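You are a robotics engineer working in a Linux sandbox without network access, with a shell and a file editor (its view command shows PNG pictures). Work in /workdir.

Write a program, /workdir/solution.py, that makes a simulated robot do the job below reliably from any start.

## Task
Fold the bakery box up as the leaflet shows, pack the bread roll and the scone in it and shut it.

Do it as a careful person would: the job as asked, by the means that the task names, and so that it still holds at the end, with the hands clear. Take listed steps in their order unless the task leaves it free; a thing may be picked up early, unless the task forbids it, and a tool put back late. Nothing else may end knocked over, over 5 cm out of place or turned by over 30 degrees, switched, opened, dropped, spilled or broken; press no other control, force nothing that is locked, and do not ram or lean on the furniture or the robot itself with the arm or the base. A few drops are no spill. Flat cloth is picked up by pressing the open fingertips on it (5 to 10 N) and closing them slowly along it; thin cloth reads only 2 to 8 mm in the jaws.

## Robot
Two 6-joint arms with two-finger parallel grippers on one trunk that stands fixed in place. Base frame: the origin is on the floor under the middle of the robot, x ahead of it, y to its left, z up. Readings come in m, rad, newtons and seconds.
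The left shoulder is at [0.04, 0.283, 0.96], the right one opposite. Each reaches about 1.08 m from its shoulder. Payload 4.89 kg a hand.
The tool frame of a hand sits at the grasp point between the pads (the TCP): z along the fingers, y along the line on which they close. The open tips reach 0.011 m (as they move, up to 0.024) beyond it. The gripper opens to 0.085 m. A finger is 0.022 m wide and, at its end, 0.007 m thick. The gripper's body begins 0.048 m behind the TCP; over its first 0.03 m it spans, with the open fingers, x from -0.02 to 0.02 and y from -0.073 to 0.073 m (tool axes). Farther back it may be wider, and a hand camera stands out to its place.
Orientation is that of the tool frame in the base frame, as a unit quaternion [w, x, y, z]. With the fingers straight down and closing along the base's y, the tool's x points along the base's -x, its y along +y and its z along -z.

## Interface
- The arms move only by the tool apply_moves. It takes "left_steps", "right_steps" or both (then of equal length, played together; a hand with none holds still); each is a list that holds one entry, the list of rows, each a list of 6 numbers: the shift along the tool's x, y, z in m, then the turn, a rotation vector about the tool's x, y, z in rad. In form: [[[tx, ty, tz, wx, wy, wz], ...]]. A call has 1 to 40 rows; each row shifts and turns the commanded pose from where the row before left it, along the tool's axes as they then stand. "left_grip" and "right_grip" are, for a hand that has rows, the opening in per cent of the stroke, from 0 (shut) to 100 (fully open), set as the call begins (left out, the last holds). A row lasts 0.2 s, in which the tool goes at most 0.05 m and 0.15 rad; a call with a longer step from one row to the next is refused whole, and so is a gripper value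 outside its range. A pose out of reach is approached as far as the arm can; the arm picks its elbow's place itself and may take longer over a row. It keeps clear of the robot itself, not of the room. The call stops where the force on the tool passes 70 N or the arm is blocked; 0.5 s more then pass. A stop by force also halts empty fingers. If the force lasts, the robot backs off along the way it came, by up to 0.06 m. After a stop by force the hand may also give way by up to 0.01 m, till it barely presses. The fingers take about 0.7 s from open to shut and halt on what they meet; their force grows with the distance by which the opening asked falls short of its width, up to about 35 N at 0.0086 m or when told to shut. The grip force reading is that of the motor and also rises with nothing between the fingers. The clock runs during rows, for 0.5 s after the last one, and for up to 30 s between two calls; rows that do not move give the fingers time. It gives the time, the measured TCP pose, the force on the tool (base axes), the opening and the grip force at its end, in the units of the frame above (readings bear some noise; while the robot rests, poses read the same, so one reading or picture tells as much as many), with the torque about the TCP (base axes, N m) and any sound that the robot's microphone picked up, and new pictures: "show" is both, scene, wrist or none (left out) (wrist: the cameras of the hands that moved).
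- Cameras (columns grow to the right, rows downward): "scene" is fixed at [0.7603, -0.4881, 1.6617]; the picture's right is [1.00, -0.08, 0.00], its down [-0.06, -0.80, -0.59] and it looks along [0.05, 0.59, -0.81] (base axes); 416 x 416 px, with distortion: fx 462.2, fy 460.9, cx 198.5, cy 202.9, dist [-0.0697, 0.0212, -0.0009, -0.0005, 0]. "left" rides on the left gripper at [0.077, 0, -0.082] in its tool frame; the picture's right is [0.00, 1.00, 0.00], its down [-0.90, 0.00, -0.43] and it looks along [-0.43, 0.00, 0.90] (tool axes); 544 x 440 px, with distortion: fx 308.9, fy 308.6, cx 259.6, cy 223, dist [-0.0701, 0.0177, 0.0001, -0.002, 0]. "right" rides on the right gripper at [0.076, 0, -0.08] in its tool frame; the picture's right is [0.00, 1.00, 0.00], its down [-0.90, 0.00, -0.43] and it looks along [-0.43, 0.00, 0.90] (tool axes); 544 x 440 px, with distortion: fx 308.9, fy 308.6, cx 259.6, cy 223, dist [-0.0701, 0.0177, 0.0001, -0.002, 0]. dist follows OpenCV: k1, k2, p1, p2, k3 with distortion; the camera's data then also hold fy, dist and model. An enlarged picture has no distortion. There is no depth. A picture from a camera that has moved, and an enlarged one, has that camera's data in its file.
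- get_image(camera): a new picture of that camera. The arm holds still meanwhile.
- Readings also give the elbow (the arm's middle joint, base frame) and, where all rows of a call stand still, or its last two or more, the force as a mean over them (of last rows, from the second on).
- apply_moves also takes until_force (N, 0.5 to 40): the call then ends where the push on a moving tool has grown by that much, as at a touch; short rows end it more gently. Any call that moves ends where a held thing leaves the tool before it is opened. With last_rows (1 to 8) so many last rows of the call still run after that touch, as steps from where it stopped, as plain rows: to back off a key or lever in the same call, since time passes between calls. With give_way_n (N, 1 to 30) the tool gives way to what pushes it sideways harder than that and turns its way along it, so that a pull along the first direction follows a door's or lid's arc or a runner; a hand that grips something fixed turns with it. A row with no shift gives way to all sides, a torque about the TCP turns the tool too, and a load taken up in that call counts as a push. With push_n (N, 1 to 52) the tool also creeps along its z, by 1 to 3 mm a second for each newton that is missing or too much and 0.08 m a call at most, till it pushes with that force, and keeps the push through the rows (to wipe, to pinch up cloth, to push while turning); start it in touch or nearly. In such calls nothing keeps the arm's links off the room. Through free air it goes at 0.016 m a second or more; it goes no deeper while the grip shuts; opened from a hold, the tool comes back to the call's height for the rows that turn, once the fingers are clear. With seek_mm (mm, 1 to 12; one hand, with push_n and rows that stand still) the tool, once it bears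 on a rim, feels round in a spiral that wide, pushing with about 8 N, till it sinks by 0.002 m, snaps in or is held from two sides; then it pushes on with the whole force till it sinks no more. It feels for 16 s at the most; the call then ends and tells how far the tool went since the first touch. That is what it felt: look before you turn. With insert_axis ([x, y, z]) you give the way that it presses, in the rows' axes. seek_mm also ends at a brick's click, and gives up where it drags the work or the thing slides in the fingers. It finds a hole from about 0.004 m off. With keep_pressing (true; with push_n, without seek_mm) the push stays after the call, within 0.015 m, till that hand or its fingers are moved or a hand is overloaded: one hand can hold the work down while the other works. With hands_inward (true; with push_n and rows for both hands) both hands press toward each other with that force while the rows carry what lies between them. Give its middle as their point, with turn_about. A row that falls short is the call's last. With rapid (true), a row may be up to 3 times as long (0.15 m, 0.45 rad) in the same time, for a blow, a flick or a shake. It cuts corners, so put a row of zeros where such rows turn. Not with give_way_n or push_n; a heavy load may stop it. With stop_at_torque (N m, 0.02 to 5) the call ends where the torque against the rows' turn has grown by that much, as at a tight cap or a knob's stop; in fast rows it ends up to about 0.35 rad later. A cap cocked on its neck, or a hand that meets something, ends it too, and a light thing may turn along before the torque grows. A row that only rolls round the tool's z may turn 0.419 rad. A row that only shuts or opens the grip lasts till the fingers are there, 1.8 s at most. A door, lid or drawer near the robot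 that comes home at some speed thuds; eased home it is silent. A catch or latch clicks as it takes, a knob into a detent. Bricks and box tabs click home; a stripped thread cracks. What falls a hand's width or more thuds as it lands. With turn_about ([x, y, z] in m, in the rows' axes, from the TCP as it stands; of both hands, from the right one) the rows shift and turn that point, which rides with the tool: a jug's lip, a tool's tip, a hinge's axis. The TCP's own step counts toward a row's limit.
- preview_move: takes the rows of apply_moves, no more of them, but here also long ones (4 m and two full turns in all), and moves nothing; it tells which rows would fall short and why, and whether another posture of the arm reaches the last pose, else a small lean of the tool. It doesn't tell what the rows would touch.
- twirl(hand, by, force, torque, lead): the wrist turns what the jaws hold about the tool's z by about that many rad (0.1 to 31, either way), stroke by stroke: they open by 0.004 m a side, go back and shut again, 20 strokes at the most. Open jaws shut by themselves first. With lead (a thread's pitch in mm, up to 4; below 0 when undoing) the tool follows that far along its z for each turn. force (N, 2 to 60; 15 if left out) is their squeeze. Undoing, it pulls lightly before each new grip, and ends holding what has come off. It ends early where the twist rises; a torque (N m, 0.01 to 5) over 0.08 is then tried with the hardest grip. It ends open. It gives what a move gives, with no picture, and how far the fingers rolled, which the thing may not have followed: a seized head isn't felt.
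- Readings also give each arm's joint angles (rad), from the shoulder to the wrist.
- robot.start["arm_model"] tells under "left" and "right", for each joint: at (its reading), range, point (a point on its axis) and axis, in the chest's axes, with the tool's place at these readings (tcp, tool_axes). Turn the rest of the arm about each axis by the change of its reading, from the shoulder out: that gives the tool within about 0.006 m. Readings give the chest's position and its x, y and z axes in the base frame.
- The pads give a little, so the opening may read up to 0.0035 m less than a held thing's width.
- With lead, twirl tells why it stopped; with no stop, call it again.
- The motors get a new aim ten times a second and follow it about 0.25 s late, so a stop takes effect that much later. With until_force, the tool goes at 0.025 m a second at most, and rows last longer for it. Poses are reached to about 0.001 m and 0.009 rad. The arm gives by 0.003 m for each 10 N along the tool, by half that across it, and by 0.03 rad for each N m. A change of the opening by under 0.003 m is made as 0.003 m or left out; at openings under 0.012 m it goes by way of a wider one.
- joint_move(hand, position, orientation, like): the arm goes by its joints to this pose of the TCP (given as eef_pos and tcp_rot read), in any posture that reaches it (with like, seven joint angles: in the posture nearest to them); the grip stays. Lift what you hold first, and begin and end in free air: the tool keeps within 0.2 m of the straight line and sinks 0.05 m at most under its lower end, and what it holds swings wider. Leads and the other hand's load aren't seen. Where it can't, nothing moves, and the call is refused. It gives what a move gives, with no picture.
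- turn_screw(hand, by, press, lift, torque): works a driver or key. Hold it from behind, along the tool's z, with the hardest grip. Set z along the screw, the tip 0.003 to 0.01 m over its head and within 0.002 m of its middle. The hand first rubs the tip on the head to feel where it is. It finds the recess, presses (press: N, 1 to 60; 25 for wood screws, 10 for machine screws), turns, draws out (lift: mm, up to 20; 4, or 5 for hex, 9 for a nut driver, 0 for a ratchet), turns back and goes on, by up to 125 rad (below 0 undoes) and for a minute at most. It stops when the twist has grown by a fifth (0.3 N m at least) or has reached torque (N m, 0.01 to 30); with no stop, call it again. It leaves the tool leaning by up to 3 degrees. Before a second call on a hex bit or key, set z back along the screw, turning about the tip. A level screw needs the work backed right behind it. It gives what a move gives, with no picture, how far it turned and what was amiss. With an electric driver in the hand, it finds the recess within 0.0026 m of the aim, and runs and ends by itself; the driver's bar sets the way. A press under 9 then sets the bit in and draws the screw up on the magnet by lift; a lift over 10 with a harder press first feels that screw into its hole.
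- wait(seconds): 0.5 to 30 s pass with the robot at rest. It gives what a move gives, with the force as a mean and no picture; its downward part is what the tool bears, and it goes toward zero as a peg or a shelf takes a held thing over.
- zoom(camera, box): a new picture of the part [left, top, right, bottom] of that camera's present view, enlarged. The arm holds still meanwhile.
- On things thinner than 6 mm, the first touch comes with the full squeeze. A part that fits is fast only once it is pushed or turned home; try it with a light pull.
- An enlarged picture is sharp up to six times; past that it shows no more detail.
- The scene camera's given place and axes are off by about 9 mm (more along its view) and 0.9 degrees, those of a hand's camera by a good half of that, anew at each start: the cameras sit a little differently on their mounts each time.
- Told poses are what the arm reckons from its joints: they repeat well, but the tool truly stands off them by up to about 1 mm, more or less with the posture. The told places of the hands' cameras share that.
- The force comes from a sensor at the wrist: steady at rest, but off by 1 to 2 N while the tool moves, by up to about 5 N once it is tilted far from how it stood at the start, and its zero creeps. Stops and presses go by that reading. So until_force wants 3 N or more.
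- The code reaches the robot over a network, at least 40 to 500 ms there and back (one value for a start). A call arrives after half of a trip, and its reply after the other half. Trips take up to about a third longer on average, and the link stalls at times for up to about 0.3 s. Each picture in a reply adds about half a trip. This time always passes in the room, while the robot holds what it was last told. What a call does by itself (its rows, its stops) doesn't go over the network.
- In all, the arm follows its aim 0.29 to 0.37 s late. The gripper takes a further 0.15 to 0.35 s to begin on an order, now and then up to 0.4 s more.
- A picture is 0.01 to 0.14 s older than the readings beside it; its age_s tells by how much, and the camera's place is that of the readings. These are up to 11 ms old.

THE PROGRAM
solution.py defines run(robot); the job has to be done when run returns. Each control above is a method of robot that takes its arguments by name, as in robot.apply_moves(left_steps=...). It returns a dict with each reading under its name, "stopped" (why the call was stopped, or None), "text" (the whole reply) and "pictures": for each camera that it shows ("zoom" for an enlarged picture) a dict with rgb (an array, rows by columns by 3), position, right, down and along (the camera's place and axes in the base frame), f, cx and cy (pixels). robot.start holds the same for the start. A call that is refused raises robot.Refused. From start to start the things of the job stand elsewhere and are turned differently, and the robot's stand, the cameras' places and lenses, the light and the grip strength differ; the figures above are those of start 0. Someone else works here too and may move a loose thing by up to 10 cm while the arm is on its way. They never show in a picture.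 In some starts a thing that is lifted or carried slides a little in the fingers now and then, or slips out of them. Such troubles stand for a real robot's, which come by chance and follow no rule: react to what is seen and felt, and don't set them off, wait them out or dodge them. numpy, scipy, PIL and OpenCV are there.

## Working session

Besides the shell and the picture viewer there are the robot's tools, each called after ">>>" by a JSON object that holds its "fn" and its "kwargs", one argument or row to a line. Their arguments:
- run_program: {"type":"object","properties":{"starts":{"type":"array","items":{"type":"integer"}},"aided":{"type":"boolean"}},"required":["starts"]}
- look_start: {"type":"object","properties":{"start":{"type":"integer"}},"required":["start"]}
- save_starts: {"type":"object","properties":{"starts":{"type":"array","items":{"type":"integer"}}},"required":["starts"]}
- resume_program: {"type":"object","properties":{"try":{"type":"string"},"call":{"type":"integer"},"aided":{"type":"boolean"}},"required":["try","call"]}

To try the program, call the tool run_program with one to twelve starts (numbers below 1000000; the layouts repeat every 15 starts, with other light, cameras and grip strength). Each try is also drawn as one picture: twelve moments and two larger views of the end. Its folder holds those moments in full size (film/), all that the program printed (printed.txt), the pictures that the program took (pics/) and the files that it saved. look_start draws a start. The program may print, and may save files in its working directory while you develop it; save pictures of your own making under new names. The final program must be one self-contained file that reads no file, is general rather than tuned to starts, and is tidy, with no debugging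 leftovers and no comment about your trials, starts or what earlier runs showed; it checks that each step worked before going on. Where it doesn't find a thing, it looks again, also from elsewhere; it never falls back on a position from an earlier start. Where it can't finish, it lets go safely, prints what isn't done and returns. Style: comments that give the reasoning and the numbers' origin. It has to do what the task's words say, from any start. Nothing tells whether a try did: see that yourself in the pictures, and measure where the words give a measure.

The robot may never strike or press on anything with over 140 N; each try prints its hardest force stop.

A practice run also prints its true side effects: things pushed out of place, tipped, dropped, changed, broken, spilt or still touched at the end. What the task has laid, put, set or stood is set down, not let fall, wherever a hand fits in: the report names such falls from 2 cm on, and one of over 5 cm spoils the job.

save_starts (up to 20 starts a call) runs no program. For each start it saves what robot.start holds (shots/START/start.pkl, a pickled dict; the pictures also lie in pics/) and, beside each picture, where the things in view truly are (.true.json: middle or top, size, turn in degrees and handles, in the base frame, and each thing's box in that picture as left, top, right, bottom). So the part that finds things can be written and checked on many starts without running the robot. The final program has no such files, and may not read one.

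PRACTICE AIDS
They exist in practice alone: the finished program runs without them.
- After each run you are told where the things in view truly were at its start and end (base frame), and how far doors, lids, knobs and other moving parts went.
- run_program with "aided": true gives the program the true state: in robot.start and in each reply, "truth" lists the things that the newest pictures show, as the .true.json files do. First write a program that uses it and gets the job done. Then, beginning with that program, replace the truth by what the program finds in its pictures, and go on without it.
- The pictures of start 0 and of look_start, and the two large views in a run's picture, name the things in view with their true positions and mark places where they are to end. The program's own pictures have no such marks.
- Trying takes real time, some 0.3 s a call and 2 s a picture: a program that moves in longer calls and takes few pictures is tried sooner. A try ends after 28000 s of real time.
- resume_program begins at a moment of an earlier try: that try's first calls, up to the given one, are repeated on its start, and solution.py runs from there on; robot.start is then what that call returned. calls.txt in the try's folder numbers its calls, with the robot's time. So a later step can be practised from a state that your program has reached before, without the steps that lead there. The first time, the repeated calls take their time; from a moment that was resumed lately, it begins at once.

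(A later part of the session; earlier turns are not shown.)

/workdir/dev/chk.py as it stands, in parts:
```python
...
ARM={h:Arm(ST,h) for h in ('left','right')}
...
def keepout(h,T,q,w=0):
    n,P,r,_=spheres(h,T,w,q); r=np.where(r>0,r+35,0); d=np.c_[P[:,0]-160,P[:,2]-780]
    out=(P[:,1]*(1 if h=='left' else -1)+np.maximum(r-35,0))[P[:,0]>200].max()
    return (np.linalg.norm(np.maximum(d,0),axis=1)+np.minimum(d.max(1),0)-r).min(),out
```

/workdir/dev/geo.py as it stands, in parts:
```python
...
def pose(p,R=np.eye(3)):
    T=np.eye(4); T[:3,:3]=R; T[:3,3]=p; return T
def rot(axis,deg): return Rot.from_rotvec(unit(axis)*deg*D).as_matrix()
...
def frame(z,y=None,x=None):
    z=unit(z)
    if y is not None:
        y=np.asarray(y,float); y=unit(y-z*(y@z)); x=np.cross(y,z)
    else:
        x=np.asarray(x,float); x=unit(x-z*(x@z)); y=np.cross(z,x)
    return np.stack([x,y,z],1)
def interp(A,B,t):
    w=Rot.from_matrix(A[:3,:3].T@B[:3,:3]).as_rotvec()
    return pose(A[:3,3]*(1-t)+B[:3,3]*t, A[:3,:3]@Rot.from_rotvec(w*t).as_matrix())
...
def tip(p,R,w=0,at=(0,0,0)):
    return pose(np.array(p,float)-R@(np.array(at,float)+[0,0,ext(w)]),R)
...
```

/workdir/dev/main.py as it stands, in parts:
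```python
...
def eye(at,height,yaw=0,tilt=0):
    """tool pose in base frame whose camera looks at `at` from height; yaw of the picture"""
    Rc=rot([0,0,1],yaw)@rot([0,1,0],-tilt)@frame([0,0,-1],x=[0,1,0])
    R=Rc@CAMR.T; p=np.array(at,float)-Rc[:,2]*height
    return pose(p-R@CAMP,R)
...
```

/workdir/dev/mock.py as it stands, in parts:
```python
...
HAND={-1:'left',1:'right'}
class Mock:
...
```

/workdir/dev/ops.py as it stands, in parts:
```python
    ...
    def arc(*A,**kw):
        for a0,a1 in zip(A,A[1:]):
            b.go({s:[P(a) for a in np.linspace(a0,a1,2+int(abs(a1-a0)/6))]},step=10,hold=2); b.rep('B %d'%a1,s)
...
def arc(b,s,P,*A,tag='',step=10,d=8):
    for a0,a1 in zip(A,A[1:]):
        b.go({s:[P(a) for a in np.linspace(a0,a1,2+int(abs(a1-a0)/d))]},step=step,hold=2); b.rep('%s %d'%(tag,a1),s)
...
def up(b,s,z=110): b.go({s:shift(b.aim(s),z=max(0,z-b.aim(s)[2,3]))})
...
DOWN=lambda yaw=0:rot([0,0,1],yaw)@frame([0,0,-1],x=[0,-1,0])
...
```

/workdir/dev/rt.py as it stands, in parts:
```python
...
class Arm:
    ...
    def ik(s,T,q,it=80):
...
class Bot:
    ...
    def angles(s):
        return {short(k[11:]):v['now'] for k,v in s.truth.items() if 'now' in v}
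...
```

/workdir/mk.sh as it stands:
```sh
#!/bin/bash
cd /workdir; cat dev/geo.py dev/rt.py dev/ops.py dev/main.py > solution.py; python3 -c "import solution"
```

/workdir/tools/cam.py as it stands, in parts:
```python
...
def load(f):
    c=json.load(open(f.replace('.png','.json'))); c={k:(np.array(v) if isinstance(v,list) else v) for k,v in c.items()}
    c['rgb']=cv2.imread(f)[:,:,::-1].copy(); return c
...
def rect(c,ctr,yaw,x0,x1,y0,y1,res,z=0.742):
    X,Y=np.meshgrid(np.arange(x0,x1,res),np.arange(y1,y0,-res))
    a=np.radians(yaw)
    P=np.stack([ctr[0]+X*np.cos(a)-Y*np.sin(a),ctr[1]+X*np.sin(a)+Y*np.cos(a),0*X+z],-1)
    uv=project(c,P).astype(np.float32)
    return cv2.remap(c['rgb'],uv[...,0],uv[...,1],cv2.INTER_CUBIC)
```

View /workdir/pics/m.png

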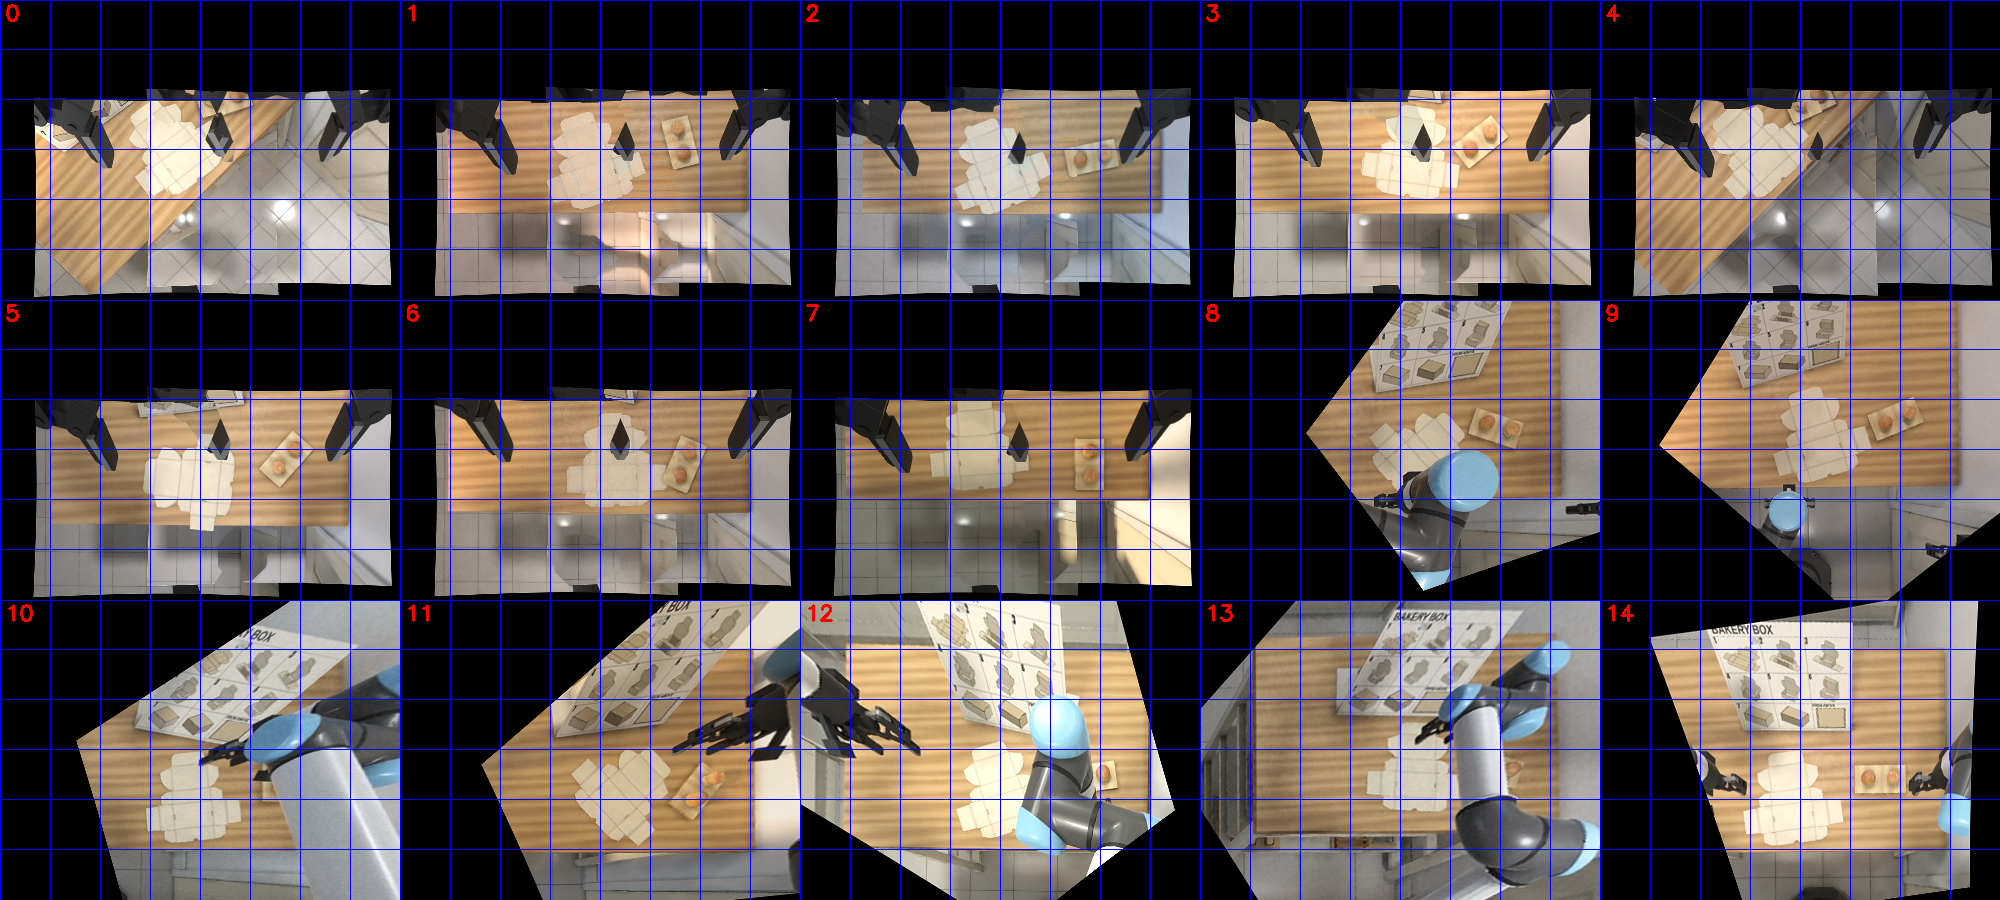

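```bash
cd /workdir; cat > tools/chroma.py <<'E'
import sys,glob; sys.path.insert(0,'tools'); from cam import *
ims=[]
for f in sys.argv[1:]:
    im=cv2.GaussianBlur(cv2.imread(f).astype(np.float32),(0,0),0.8)+4
    b,g,r=[np.log(im[...,i]) for i in range(3)]
    m=lambda v,lo,hi:cv2.applyColorMap(np.uint8(np.clip((v-lo)/(hi-lo),0,1)*255),cv2.COLORMAP_JET)
    ims.append(np.vstack([cv2.resize(x,None,fx=0.6,fy=0.6,interpolation=cv2.INTER_AREA) for x in (cv2.imread(f),m(r-b,-0.2,1.3),m(r-g,-0.1,0.7),m((r-g)-0.45*(r-b),-0.2,0.2))]))
cv2.imwrite('pics/m.png',np.hstack(ims))
E
python3 tools/chroma.py runs/035_start{1,2,3,7}/pics/004_right.png shots/12/pics/000_right.png runs/030_start14/pics/221_right.png
```

```text
(no output)
```

View /workdir/pics/m.png

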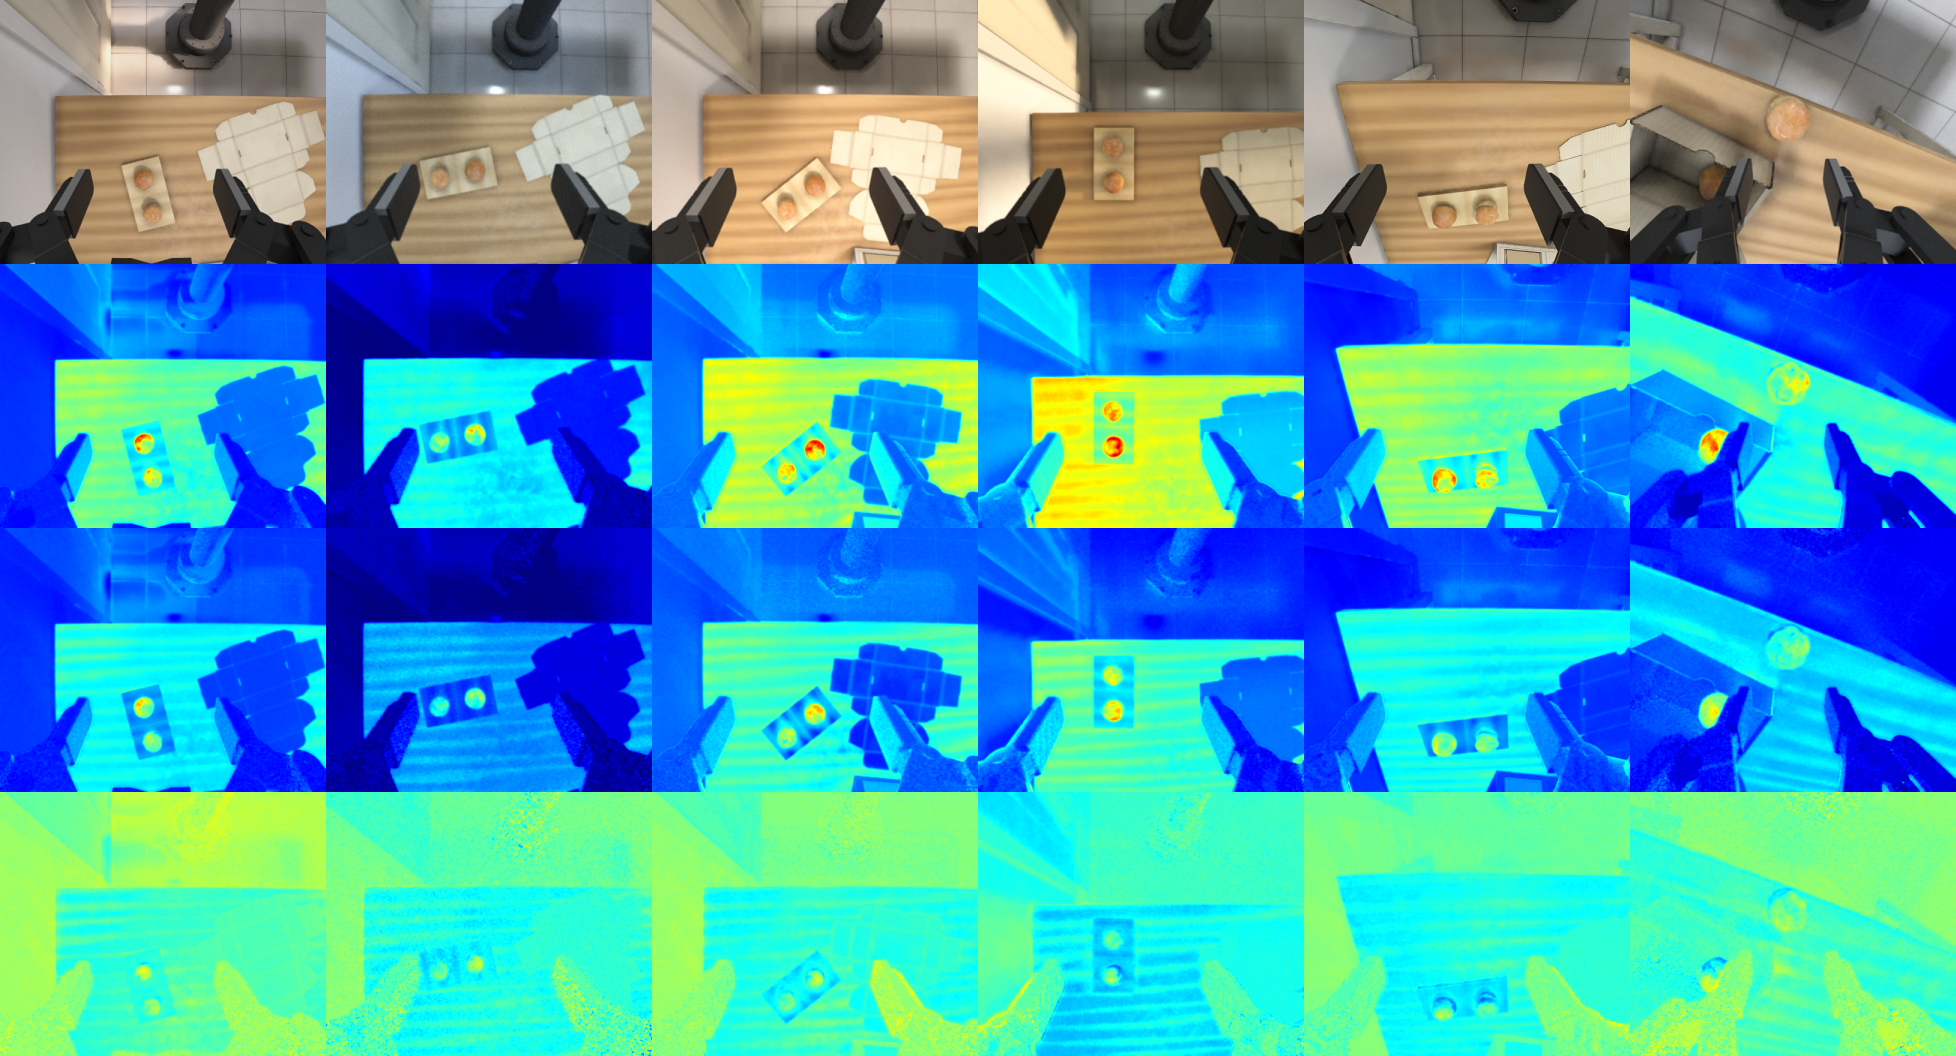

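```bash
cd /workdir; cat > dev/sitescan.py <<'E'
import sys,io,contextlib; sys.path.insert(0,'/workdir/dev')
import mock; from mock import *
mock.clear=lambda *a,**k:[]
def paths():
    out={}
    b=Mock({-1:tip([-150,0,150],DOWN()),1:tip([150,0,150],DOWN())},{-1:0,1:0},{},'mid')
    def do(n,f,*a):
        b.path={-1:[],1:[]}; f(b,*a); out[n]={h:list(p) for h,p in b.path.items()}
    do('back',back_wall); do('front',front_wall); do('upR',up,1); do('holdL',hold_side,-1); do('earsR',ears,1); do('holdR',hold_side,1); do('earsL',ears,-1)
    do('repush',repush,-1); do('sideL',side_wall,-1); do('sideR',side_wall,1)
    do('lidL',hold_lid,-1); do('wingR',wing,1); do('freeL',free_lid,-1); do('lidR',hold_lid,1); do('wingL',wing,-1); do('rim',hold_rim,-1); do('flap',flap); do('tuck',tuck)
    return out
P=paths()
def scan(B,names,wall=None):
    s=[]
    for n in names:
        for h in (-1,1):
            p=P[n][h][::3]
            if not p: continue
            q=None; Q=[]; E=0; K=[]; W=[]
            for T in p:
                q,e=ARM[HAND[h]].ik(B@T,q); E=max(E,e); q[5]=(q[5]+np.pi)%(2*np.pi)-np.pi; Q.append(q); K.append(keepout(HAND[h],B@T,q))
            Q=np.array(Q)/D; m=[]
            if E>1: m.append('ERR%.0f'%E)
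            if Q[:,2].min()<28: m.append('q3=%.0f'%Q[:,2].min())
            if Q[:,2].max()>152: m.append('q3=%.0f'%Q[:,2].max())
            if np.abs(Q[:,5]).max()>165: m.append('q6=%.0f'%np.abs(Q[:,5]).max())
            if np.abs(np.sin(Q[:,4]*D)).min()<0.4: m.append('s5=%.2f'%np.abs(np.sin(Q[:,4]*D)).min())
            if min(K)[0]<25: m.append('body%.0f'%min(K)[0])
            o=max(k[1] for k in K)
            if o>545: m.append('out%.0f'%o)
            if m: s.append('%s.%s:%s'%(n,'LR'[h>0],','.join(m)))
    return ' '.join(s)
if __name__=='__main__':
    N=list(P); body,lid=N[:10],N[10:]
    for x in (425,575,675):
        for y in (0,60): print('body',x,y,scan(pose([x,y,740],rot([0,0,1],-90)),body))
    for y in (40,80,120,160,200): print('body diag',y,scan(pose([640+35-y,y,740],rot([0,0,1],-45)),body))
    for x,y,a in ((490,40,-90),(540,40,-90),(620,40,-90),(730,40,-90),(640,160,-90),(600,170,-70),(600,150,-60),(580,150,-45)): print('lid',x,y,a,scan(pose([x,y,740],rot([0,0,1],a)),lid))
E
time python3 dev/sitescan.py
```

```text
body 425 0 back.R:body-9 front.L:body7 front.R:body24 earsR.R:q3=156 earsL.L:q3=156 sideL.L:q3=158 sideR.R:q3=158
body 425 60 back.L:out545 back.R:body-6 front.L:q3=152,body7,out562 earsL.L:q3=162,out572 repush.L:q3=156,out576 sideL.L:q3=159,out578 sideR.R:q3=156
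body 575 0 
body 575 60 back.L:out548 front.L:out566 earsL.L:out579 repush.L:out580 sideL.L:out585
body 675 0 back.L:q3=24
body 675 60 back.L:q3=26,out550 front.L:out567 earsL.L:out581 repush.L:out581 sideL.L:out589
body diag 40 back.L:out589 front.L:out567 earsR.R:ERR969,q3=2,q3=164 earsL.L:out550 repush.L:out586 sideL.L:out586
body diag 80 back.L:out616 front.L:out591 earsR.R:ERR946,q3=2,q3=164 earsL.L:out571 repush.L:out611 sideL.L:q3=161,body18,out611
body diag 120 back.L:out641 front.L:out613 earsR.R:ERR943,q3=2,q3=164 earsL.L:q3=157,out586 repush.L:out634 sideL.L:ERR85,q3=164,body8,out634
body diag 160 back.L:out665 front.L:out634 earsR.R:ERR149,q3=2 earsL.L:ERR9,q3=164,out595 repush.L:q3=154,out657 sideL.L:ERR267,q3=164,body-21,out665
body diag 200 back.L:q3=154,out688 front.L:q3=157,out652 earsR.R:q3=9 earsL.L:ERR80,q3=164,out603 repush.L:q3=162,out677 sideL.L:ERR219,q3=164,body3,out677
lid 490 40 -90 wingL.L:out581 rim.L:out558
lid 540 40 -90 wingL.L:out583 rim.L:out562
lid 620 40 -90 wingL.L:out585 rim.L:out566
lid 730 40 -90 lidR.R:q3=21 wingL.L:out587 rim.L:out571 tuck.R:ERR267,q3=2
lid 640 160 -90 lidR.R:q3=24 wingL.L:out691 rim.L:out662 tuck.R:ERR203,q3=2
lid 600 170 -70 wingR.R:q3=27 lidR.R:q3=24 wingL.L:out706 rim.L:out626 tuck.R:ERR246,q3=2
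lid 600 150 -60 wingR.R:ERR839,q3=2 lidR.R:q3=27 wingL.L:out675 rim.L:out584 tuck.R:ERR230,q3=2
lid 580 150 -45 wingR.R:ERR949,q3=2,q3=153 lidR.R:q3=28 wingL.L:q3=161,out626 rim.L:q3=161 tuck.R:ERR200,q3=2
real	0m15.818s
user	0m15.580s
sys	0m0.110s
```

```bash
cd /workdir; cat > tools/edge0.py <<'E'
import sys,glob; sys.path.insert(0,'tools'); from cam import *
for s in range(8):
  for f in sorted(glob.glob(f'runs/035_start{s}/pics/00[34]_*.png')):
    c=load(f); im=rect(c,(0,0),0,0.2,1.1,-0.8,0.8,0.002,0.74).astype(np.float32)
    w=np.log(im[...,0]+4)-np.log(im[...,2]+4); ok=im.max(2)>45
    t,_=cv2.threshold(np.uint8(np.clip(w[ok]*150+50,0,255)),0,1,cv2.THRESH_OTSU); t=(t-50)/150
    m=np.uint8((w>t)&ok); n,l,st,_=cv2.connectedComponentsWithStats(cv2.morphologyEx(m,cv2.MORPH_OPEN,np.ones((5,5)))); m=l==1+st[1:,4].argmax()
    v,u=np.nonzero(m); P=np.c_[200+2*u,800-2*v]; best=(0,)
    for a in np.arange(-60,60,0.25):
        d=P@[np.cos(np.radians(a)),np.sin(np.radians(a))]; h=np.histogram(d,np.arange(0,1200,4))[0]; k=(h[2:]-h[:-2]).argmax(); best=max(best,(h[k+2]-h[k],a,4*k+6))
    a=np.radians(best[1]); e=P@[-np.sin(a),np.cos(a)]
    print(s,f[-9:],'thr %.2f'%t,best,e.min().round(),e.max().round())
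E
python3 tools/edge0.py
```

```text
0 _left.png thr 0.33 (np.int64(1003), np.float64(45.0), np.int64(458)) -813.0 151.0
0 right.png thr 0.31 (np.int64(513), np.float64(44.75), np.int64(434)) -984.0 -142.0
1 _left.png thr 0.43 (np.int64(901), np.float64(0.5), np.int64(554)) -320.0 605.0
1 right.png thr 0.30 (np.int64(798), np.float64(0.25), np.int64(550)) -589.0 208.0
2 _left.png thr 0.22 (np.int64(476), np.float64(-0.75), np.int64(546)) -92.0 559.0
2 right.png thr 0.12 (np.int64(649), np.float64(0.0), np.int64(550)) -640.0 10.0
3 _left.png thr 0.35 (np.int64(906), np.float64(-0.25), np.int64(554)) -304.0 608.0
3 right.png thr 0.40 (np.int64(776), np.float64(0.25), np.int64(546)) -603.0 208.0
4 _left.png thr 0.33 (np.int64(771), np.float64(45.0), np.int64(498)) -752.0 209.0
4 right.png thr 0.27 (np.int64(359), np.float64(45.0), np.int64(494)) -963.0 -622.0
5 _left.png thr 0.29 (np.int64(562), np.float64(-0.75), np.int64(502)) -86.0 609.0
5 right.png thr 0.27 (np.int64(533), np.float64(-0.75), np.int64(502)) -583.0 -49.0
6 _left.png thr 0.39 (np.int64(912), np.float64(-0.25), np.int64(554)) -306.0 612.0
6 right.png thr 0.34 (np.int64(806), np.float64(1.0), np.int64(542)) -606.0 199.0
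7 _left.png thr 0.41 (np.int64(918), np.float64(0.0), np.int64(602)) -310.0 618.0
7 right.png thr 0.44 (np.int64(798), np.float64(0.25), np.int64(598)) -597.0 201.0
```

```bash
cd /workdir; cat > /tmp/a.py <<'E'
import sys; sys.path.insert(0,'/workdir/dev')
from sitescan import *
for n,h,B in (('tuck',1,pose([700,0,740],rot([0,0,1],-90))),('lidR',1,pose([700,0,740],rot([0,0,1],-90))),('back',1,pose([425,30,740],rot([0,0,1],-90))),('front',-1,pose([425,30,740],rot([0,0,1],-90)))):
    print(n); q=None
    for T in P[n][h][::4]:
        q,e=ARM[HAND[h]].ik(B@T,q); k=keepout(HAND[h],B@T,q)
        if q[2]<35*D or k[0]<30: print('  ',T[:3,3].round(),(-T[:3,2]).round(2),(q/D).round(),round(e),np.round(k))
E
python3 /tmp/a.py
```

```text
tuck
   [ 20. 133. 239.] [0. 0. 1.] [ 18.  61.  21.  82.  90. -72.] 0 [387. 333.]
   [ 20. 144. 203.] [0. 0. 1.] [ 18.  63.  22.  85.  90. -72.] 0 [380. 332.]
   [ 20. 144. 156.] [0. 0. 1.] [ 18.  63.  30.  92.  90. -72.] 0 [381. 333.]
lidR
back
   [ 16. -25.  23.] [ 0.34 -0.62  0.71] [ 42.  46. 134. 224.  99. 121.] 0 [ 10. 266.]
   [ 16. -24.  23.] [ 0.34 -0.57  0.75] [ 41.  43. 134. 219.  97. 121.] 0 [ 24. 269.]
   [ 0. -7. 24.] [ 0.   -0.71  0.71] [ 52.  44. 123. 199. 124.  42.] 0 [ 26. 221.]
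front
   [ -40. -135.   -9.] [-0.   -0.55  0.83] [ 53.  40. 144. 206. 116. -42.] 0 [  7. 273.]
   [ -40. -108.  -20.] [-0.   -0.55  0.83] [ 49.  43. 142. 208. 115. -46.] 0 [ 22. 276.]
```

```bash
cd /workdir; mkdir -p src
cat > src/a_geometry.py <<'E'
"""Fold the bakery box, pack the bread roll and the scone in it and shut it.

Lengths are in mm and angles in degrees. The box frame has its origin on the
table under the middle of the box's floor, X to the box's right, Y toward the
lid and Z up. A hand is LEFT or RIGHT, which is also the sign of X on its side,
so that one routine serves both sides.

Flat card can't be pinched off a table, so the blank is drawn to the table's
front edge, where a finger gets under it. A crease keeps only about 0.6 of the
angle at which it is held, so each panel is bent well past square and held
there for some seconds before the next one is started.
"""
import cv2
import numpy as np
from scipy.optimize import least_squares
from scipy.spatial.transform import Rotation

LEFT, RIGHT = -1, 1
NAME = {LEFT: 'left', RIGHT: 'right'}
DEG = np.pi / 180
X, Y, Z = np.eye(3)


class Trouble(Exception):
    """The job can't go on; the text says why."""


# ---------------------------------------------------------------- rigid motions

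def unit(v):
    return np.asarray(v, float) / np.linalg.norm(v)


def pose(p=(0, 0, 0), R=np.eye(3)):
    T = np.eye(4)
    T[:3, :3], T[:3, 3] = R, p
    return T


def rot(axis, angle):
    return cv2.Rodrigues(unit(axis) * angle * DEG)[0]


def hinge(point, axis, angle):
    R = rot(axis, angle)
    return pose(point - R @ point, R)


def flat_pose(x, y, z, yaw):
    return pose((x, y, z), rot(Z, yaw))


def yaw_of(T):
    return np.arctan2(T[1, 0], T[0, 0]) / DEG


def inv(T):
    return pose(-T[:3, :3].T @ T[:3, 3], T[:3, :3].T)


def carry(T, points):
    return np.asarray(points, float) @ T[:3, :3].T + T[:3, 3]


def shift(T, x=0, y=0, z=0):
    return pose((x, y, z)) @ T


def back_off(T, distance):
    """The tool pose T, drawn back along its fingers."""
    return T @ pose((0, 0, -distance))


def axes(z, x):
    """The rotation with this z axis and its x axis as near to x as may be."""
    z = unit(z)
    x = unit(x - z * np.dot(x, z))
    return np.stack([x, np.cross(z, x), z], 1)


def turn_between(A, B):
    return Rotation.from_matrix(A[:3, :3].T @ B[:3, :3]).as_rotvec()


def blend(A, B, t):
    return pose(A[:3, 3] * (1 - t) + B[:3, 3] * t, A[:3, :3] @ cv2.Rodrigues(turn_between(A, B) * t)[0])


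def gap(A, B):
    """Distance and angle between two poses."""
    return np.linalg.norm(A[:3, 3] - B[:3, 3]), np.linalg.norm(turn_between(A, B)) / DEG


# -------------------------------------------------------------------- the blank

CARD = 1.5      # thickness of the card
WALL = 54       # height of the walls
LID_Y = 105.1   # crease between back wall and lid, on the flat blank
FLAP_Y = 204.9  # crease between lid and tuck flap
INNER_X = 139.5  # crease where a side's inner wall begins


def blank_panels():
    """Name -> (parent, point on the crease, its direction, outline), traced
    from a picture of the flat blank. Parents come before their children; the
    panels that exist on both sides are named (kind, side)."""
    def whole(half):
        return half + [(-x, y) for x, y in half[::-1]]

    panels = {
        'floor': (None, None, None, whole([(80.7, -51), (80.7, 51)])),
        'front': ('floor', -51 * Y, -X, whole([(0.1, -94), (7.8, -97.2), (11, -105), (78.4, -105), (78.4, -51)])),
        'back': ('floor', 51 * Y, X, whole([(78.4, 51), (78.4, LID_Y)])),
        'lid': ('back', LID_Y * Y, X, whole([(72.6, LID_Y), (72.6, FLAP_Y)])),
        'flap': ('lid', FLAP_Y * Y, X, whole([(68, FLAP_Y), (68, 233.5), (65.3, 243.5), (58, 250.8), (48, 253.5)]))}
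    ear = [(78.4, 52.5), (120, 52.5), (124, 56.5), (124, 87), (100, 101.5), (78.4, 103)]
    for side in (LEFT, RIGHT):
        for kind, parent, outline in (
                ('front ear', 'front', [(x, -y) for x, y in ear]),
                ('back ear', 'back', ear),
                ('outer', 'floor', [(80.7, -50.5), (134.7, -50.5), (134.7, 50.5), (80.7, 50.5)]),
                ('top', ('outer', side), [(134.7, -50.5), (INNER_X, -50.5), (INNER_X, 50.5), (134.7, 50.5)]),
                ('inner', ('top', side), [(INNER_X, -48), (192, -45), (192, 45), (INNER_X, 48)]),
                ('wing', 'lid', [(72.6, 107), (79, 109), (86, 113), (94, 119), (103, 129), (117, 150),
                                 (117, 184), (72.6, 200)])):
            panels[kind, side] = (parent, side * outline[0][0] * X, -side * Y, [(side * x, y) for x, y in outline])
    return panels


PANELS = blank_panels()
OUTLINE = {name: np.c_[panel[3], np.zeros(len(panel[3]))] for name, panel in PANELS.items()}


def folded(angles):
    """Where each panel's flat coordinates lie in the box frame (z = 0 is the
    middle of the card, the outer face is below), for these crease angles."""
    place = {'floor': pose(CARD / 2 * Z)}
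    for name, (parent, point, axis, _) in PANELS.items():
        if parent:
            place[name] = place[parent] @ hinge(point, axis, angles.get(name, 0))
    return place


def side_angles(side, outer, roll):
    """A side wall stood up by `outer`, its inner wall rolled over by `roll`."""
    return {('outer', side): outer, ('top', side): roll / 2, ('inner', side): roll / 2}


# ------------------------------------------------------------------ the fingers

def tip_length(opening):
    """How far the tips reach beyond the TCP; the fingers swing on an arc."""
    return np.interp(opening, [0, 17, 34, 51, 68, 85], [24.2, 24.6, 23.4, 21, 17.2, 11.1])


def tip(point, R, opening=0, at=(0, 0, 0)):
    """Tool pose that puts the spot `at` of the fingertips' plane on `point`."""
    return pose(point - R @ (at + tip_length(opening) * Z), R)


def lean(side, body, camera=-Y):
    """Tool axes with the gripper's body lying toward `body` from the tips and
    its camera toward `camera`; both are given for the right side."""
    mirror = np.array([side, 1, 1])
    return axes(-mirror * body, mirror * camera)


def touch(panel, spot, R, opening=0, fingers=(-1, 1), clear=0):
    """Tool pose whose fingertip meets the outer face of a panel, over the flat
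    point `spot`. A tip is 22 x 7 mm and thickens to 13 mm from 6 mm up."""
    corners = np.array([(a * x, f * (opening / 2 + y), z) for f in fingers for a in (-1, 1)
                        for x, y, z in ((11, 0, 0), (11, 7, 0), (7, 13, -6))])
    middle = np.mean(fingers) * (opening / 2 + 3.5) * Y
    depth = ((corners - middle) @ R.T @ panel[:3, 2]).max()
    return tip(carry(panel, [*spot, -CARD / 2 - depth - clear]), R, opening, middle)


DOWN = lean(RIGHT, Z)  # fingers down, closing along X, camera on the side away from the lid
E
cat > src/b_robot.py <<'E'


# --------------------------------------------------------------------- the arms

class Arm:
    """Kinematics of one arm, to judge poses before they are asked for."""
    JOINTS = [0, 1, 3, 4, 5, 6]  # the readings' third joint is fixed

    def __init__(self, start, hand):
        model, chest = start['arm_model'][NAME[hand]], np.array(start['chest position'])
        self.home, self.range = (np.array(model[key])[self.JOINTS] for key in ('at', 'range'))
        self.points = (np.array(model['point'])[self.JOINTS] + chest) * 1000
        self.axes = np.array([unit(axis) for axis in np.array(model['axis'])[self.JOINTS]])
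        self.tool = pose((model['tcp'] + chest) * 1000, axes(model['tool_axes'][2], np.array(model['tool_axes'][0])))

    def forward(self, q):
        """The tool's pose, and the joints' places and axes, at the angles q."""
        M, points, directions = np.eye(4), [], []
        for point, axis, angle in zip(self.points, self.axes, q - self.home):
            M = M @ hinge(point, axis, angle / DEG)
            points.append(carry(M, point))
            directions.append(M[:3, :3] @ axis)
        return M @ self.tool, np.array(points), np.array(directions)

    def solve(self, T):
        """Joint angles for a tool pose in the arm's starting posture, and what
        is missed (mm, with a turn counted at a lever of 300 mm)."""
        q = self.home.copy()
        for _ in range(40):
            now, points, directions = self.forward(q)
            miss = np.r_[T[:3, 3] - now[:3, 3], 300 * now[:3, :3] @ turn_between(now, T)]
            if np.linalg.norm(miss) < 0.2:
                break
            J = np.r_[np.cross(directions, now[:3, 3] - points).T, 300 * directions.T]
            step = J.T @ np.linalg.solve(J @ J.T + 100 * np.eye(6), miss)
            q += step * min(1, 0.5 / np.abs(step).max())
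            q[:5] = np.clip(q[:5], *self.range[:5].T)
            q[5] = (q[5] + np.pi) % (2 * np.pi) - np.pi
        return q, np.linalg.norm(miss)

    def strain(self, T, walls=()):
        """0 for a comfortable pose, about 1 for one on the verge of failing:
        the elbow nearly straight or folded, the wrist near its end or its
        singular posture, or the forearm near the trunk or a wall."""
        q, miss = self.solve(T)
        if miss > 1:
            return 10
        points = self.forward(q)[1][2:]
        # The robot keeps its wrists about 70 mm from the part of its trunk at x < 160, z < 780.
        trunk = np.hypot(np.maximum(points[:, 0] - 160, 0), np.maximum(points[:, 2] - 780, 0)).min()
        # The links and their housings reach 45 mm from the joints.
        room = min((offset - (points @ normal).max() - 45 for normal, offset in walls), default=np.inf)
        over = [(40 - q[2] / DEG) / 25, (q[2] / DEG - 150) / 14, (abs(q[5]) / DEG - 155) / 18,
                (0.55 - abs(np.sin(q[4]))) / 0.3, (110 - trunk) / 45, (50 - room) / 50]
        return np.sum(np.maximum(over, 0) ** 2)


class Hands:
    """Moves the hands through poses given in `frame` (the box's pose in the
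    base frame) and keeps track of what they were last told."""

    def __init__(self, robot):
        self.robot = robot
        self.reading = robot.start
        self.arm = {hand: Arm(robot.start, hand) for hand in NAME}
        self.frame = np.eye(4)
        self.told = {hand: self.measured(hand) for hand in NAME}
        self.clicks = 0

    def note(self, reply):
        if 'left_eef_pos' in reply:
            self.reading = reply
        self.clicks += 'click' in str(reply.get('heard'))
        return reply

    def measured(self, hand):
        w, x, y, z = self.reading[NAME[hand] + '_tcp_rot']
        return pose(np.array(self.reading[NAME[hand] + '_eef_pos']) * 1000,
                    Rotation.from_quat([x, y, z, w]).as_matrix())

    def at(self, hand):
        return inv(self.frame) @ self.measured(hand)

    def aim(self, hand):
        return inv(self.frame) @ self.told[hand]

    def force(self, hand):
        key = NAME[hand] + '_mean force'
        return self.frame[:3, :3].T @ self.reading.get(key, self.reading[NAME[hand] + '_contact_force'])

    def opening(self, hand):
        return self.reading[NAME[hand] + '_gripper_width'] * 1000

    def squeeze(self, hand):
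        return self.reading[NAME[hand] + '_finger_force']

    def wait(self, seconds):
        self.note(self.robot.wait(seconds=seconds))

    def rows(self, paths, step, turn):
        """The hands' paths, cut into rows of at most `step` and `turn` that
        pass the waypoints together."""
        rows = {hand: [self.told[hand]] for hand in paths}
        for i in range(max(map(len, paths.values()))):
            legs = {hand: (rows[hand][-1], path[min(i, len(path) - 1)]) for hand, path in paths.items()}
            count = int(max(np.max(np.divide(gap(*leg), (step, turn))) for leg in legs.values()) + 0.999) or 1
            for hand, leg in legs.items():
                rows[hand] += [blend(*leg, (k + 1) / count) for k in range(count)]
        return {hand: poses[1:] for hand, poses in rows.items()}

    def together(self, paths, step=40, turn=7.5, grips=None, rest=0, until=None, carrying=False):
        """Play {hand: poses}, then stand still for `rest` rows. Returns False
        where the move ends early, at a touch of `until` N or because what is
        being carried is lost."""
        paths = {hand: [self.frame @ T for T in path] for hand, path in paths.items()}
        rows = {hand: poses + poses[-1:] * rest for hand, poses in self.rows(paths, step, turn).items()}
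        hitches = 0
        while any(rows.values()):
            call = {'until_force': until} if until else {}
            for hand, poses in rows.items():
                steps = [inv(A) @ B for A, B in zip([self.told[hand]] + poses, poses[:40])]
                call[NAME[hand] + '_steps'] = [[[*map(float, S[:3, 3] / 1000), *map(float, turn_between(np.eye(4), S))]
                                                for S in steps]]
                if grips and hand in grips:
                    call[NAME[hand] + '_grip'] = float(np.clip(grips[hand] / 0.85, 0, 100))
                self.told[hand] = poses[:40][-1]
            stopped = self.note(self.robot.apply_moves(**call))['stopped']
            if not stopped:
                rows = {hand: poses[40:] for hand, poses in rows.items()}
                continue
            # A stop sets both hands' aims to where they stand.
            meant, self.told = self.told, {hand: self.measured(hand) for hand in NAME}
            let_go = 'left the tool' in stopped
            if (let_go and carrying) or (until and 'as much as was asked' in stopped):
                return False
            hitches += 1
            if not let_go or hitches > 3:
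                raise Trouble(stopped)
            # Card that leaves the fingertips stops the call as well. That is meant to
            # happen, so go on from there, with the other hand pressing as before.
            done = int(stopped.split('row ')[1].split()[0]) - 1
            rows = self.rows({hand: rows[hand][done:] if hand in rows else [meant[hand]] for hand in NAME},
                             step + 1, turn + 0.5)
        for hand in paths:
            distance, angle = gap(self.measured(hand), self.told[hand])
            if distance > 20 or angle > 10:
                self.told[hand] = self.measured(hand)
                raise Trouble(f'the {NAME[hand]} hand falls {distance:.0f} mm short of a pose')
        return True

    def go(self, hand, *path, grip=None, **how):
        return self.together({hand: path}, grips=None if grip is None else {hand: grip}, **how)

    def grip(self, hand, opening, **how):
        return self.go(hand, self.aim(hand), grip=opening, rest=5, **how)

    def rise(self, hand, height):
        if self.aim(hand)[2, 3] < height - 1:
            self.go(hand, shift(self.aim(hand), z=height - self.aim(hand)[2, 3]))

    def travel(self, hand, goal, **how):
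        """Straight through free air. The tool turns as it would if the joints
        went evenly, so that the wrist never has to pass its end."""
        arm, start = self.arm[hand], self.aim(hand)
        q0 = np.array(self.reading[NAME[hand] + '_joint angles'])[Arm.JOINTS]
        q1, miss = arm.solve(self.frame @ goal)
        if miss > 1:
            raise Trouble(f'a pose is out of the {NAME[hand]} arm\'s reach')
        count = int(np.abs(q1 - q0)[3:].max() / 0.5) + 1
        path = [pose(blend(start, goal, t)[:3, 3], self.frame[:3, :3].T @ arm.forward(q0 + (q1 - q0) * t)[0][:3, :3])
                for t in np.arange(1, count) / count]
        return self.go(hand, *path, goal, **how)

    def reach(self, hand, goal, height, **how):
        """Up to `height`, across and down to the goal."""
        self.rise(hand, height)
        self.travel(hand, shift(goal, z=max(0, height - goal[2, 3])), **how)
        if goal[2, 3] < height:
            self.go(hand, goal)
E
python3 - <<'E'
import re
for f in ('runs/029_start14','runs/030_start14','runs/033_start14'):
    t=open('/workdir/'+f+'/printed.txt').read()
    print(f,[l for l in t.split('\n') if 'left the' in l or 'stopped' in l or 'OFF' in l or '!!' in l][:12])
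E
grep -h -o '"stopped[^,]*' -r runs/0*/calls.txt | sort | uniq -c | head; sed -n 1,6p runs/029_start14/calls.txt | cut -c1-300
```

```text
runs/029_start14 ['   !! heard: click']
runs/030_start14 ['   !! heard: click', '   stopped: stopped in row 10 (right hand): the arm was blocked (forearm on something outside); the commanded pose is now the measured one', '   stopped: stopped in row 3 (right hand): the arm was blocked; the commanded pose is now the measured one', '   !! heard: thud']
runs/033_start14 []
1 2.2 s apply_moves
2 4.7 s apply_moves
3 8.8 s apply_moves
4 9.8 s apply_moves
5 10.8 s apply_moves
6 11.9 s apply_moves
```

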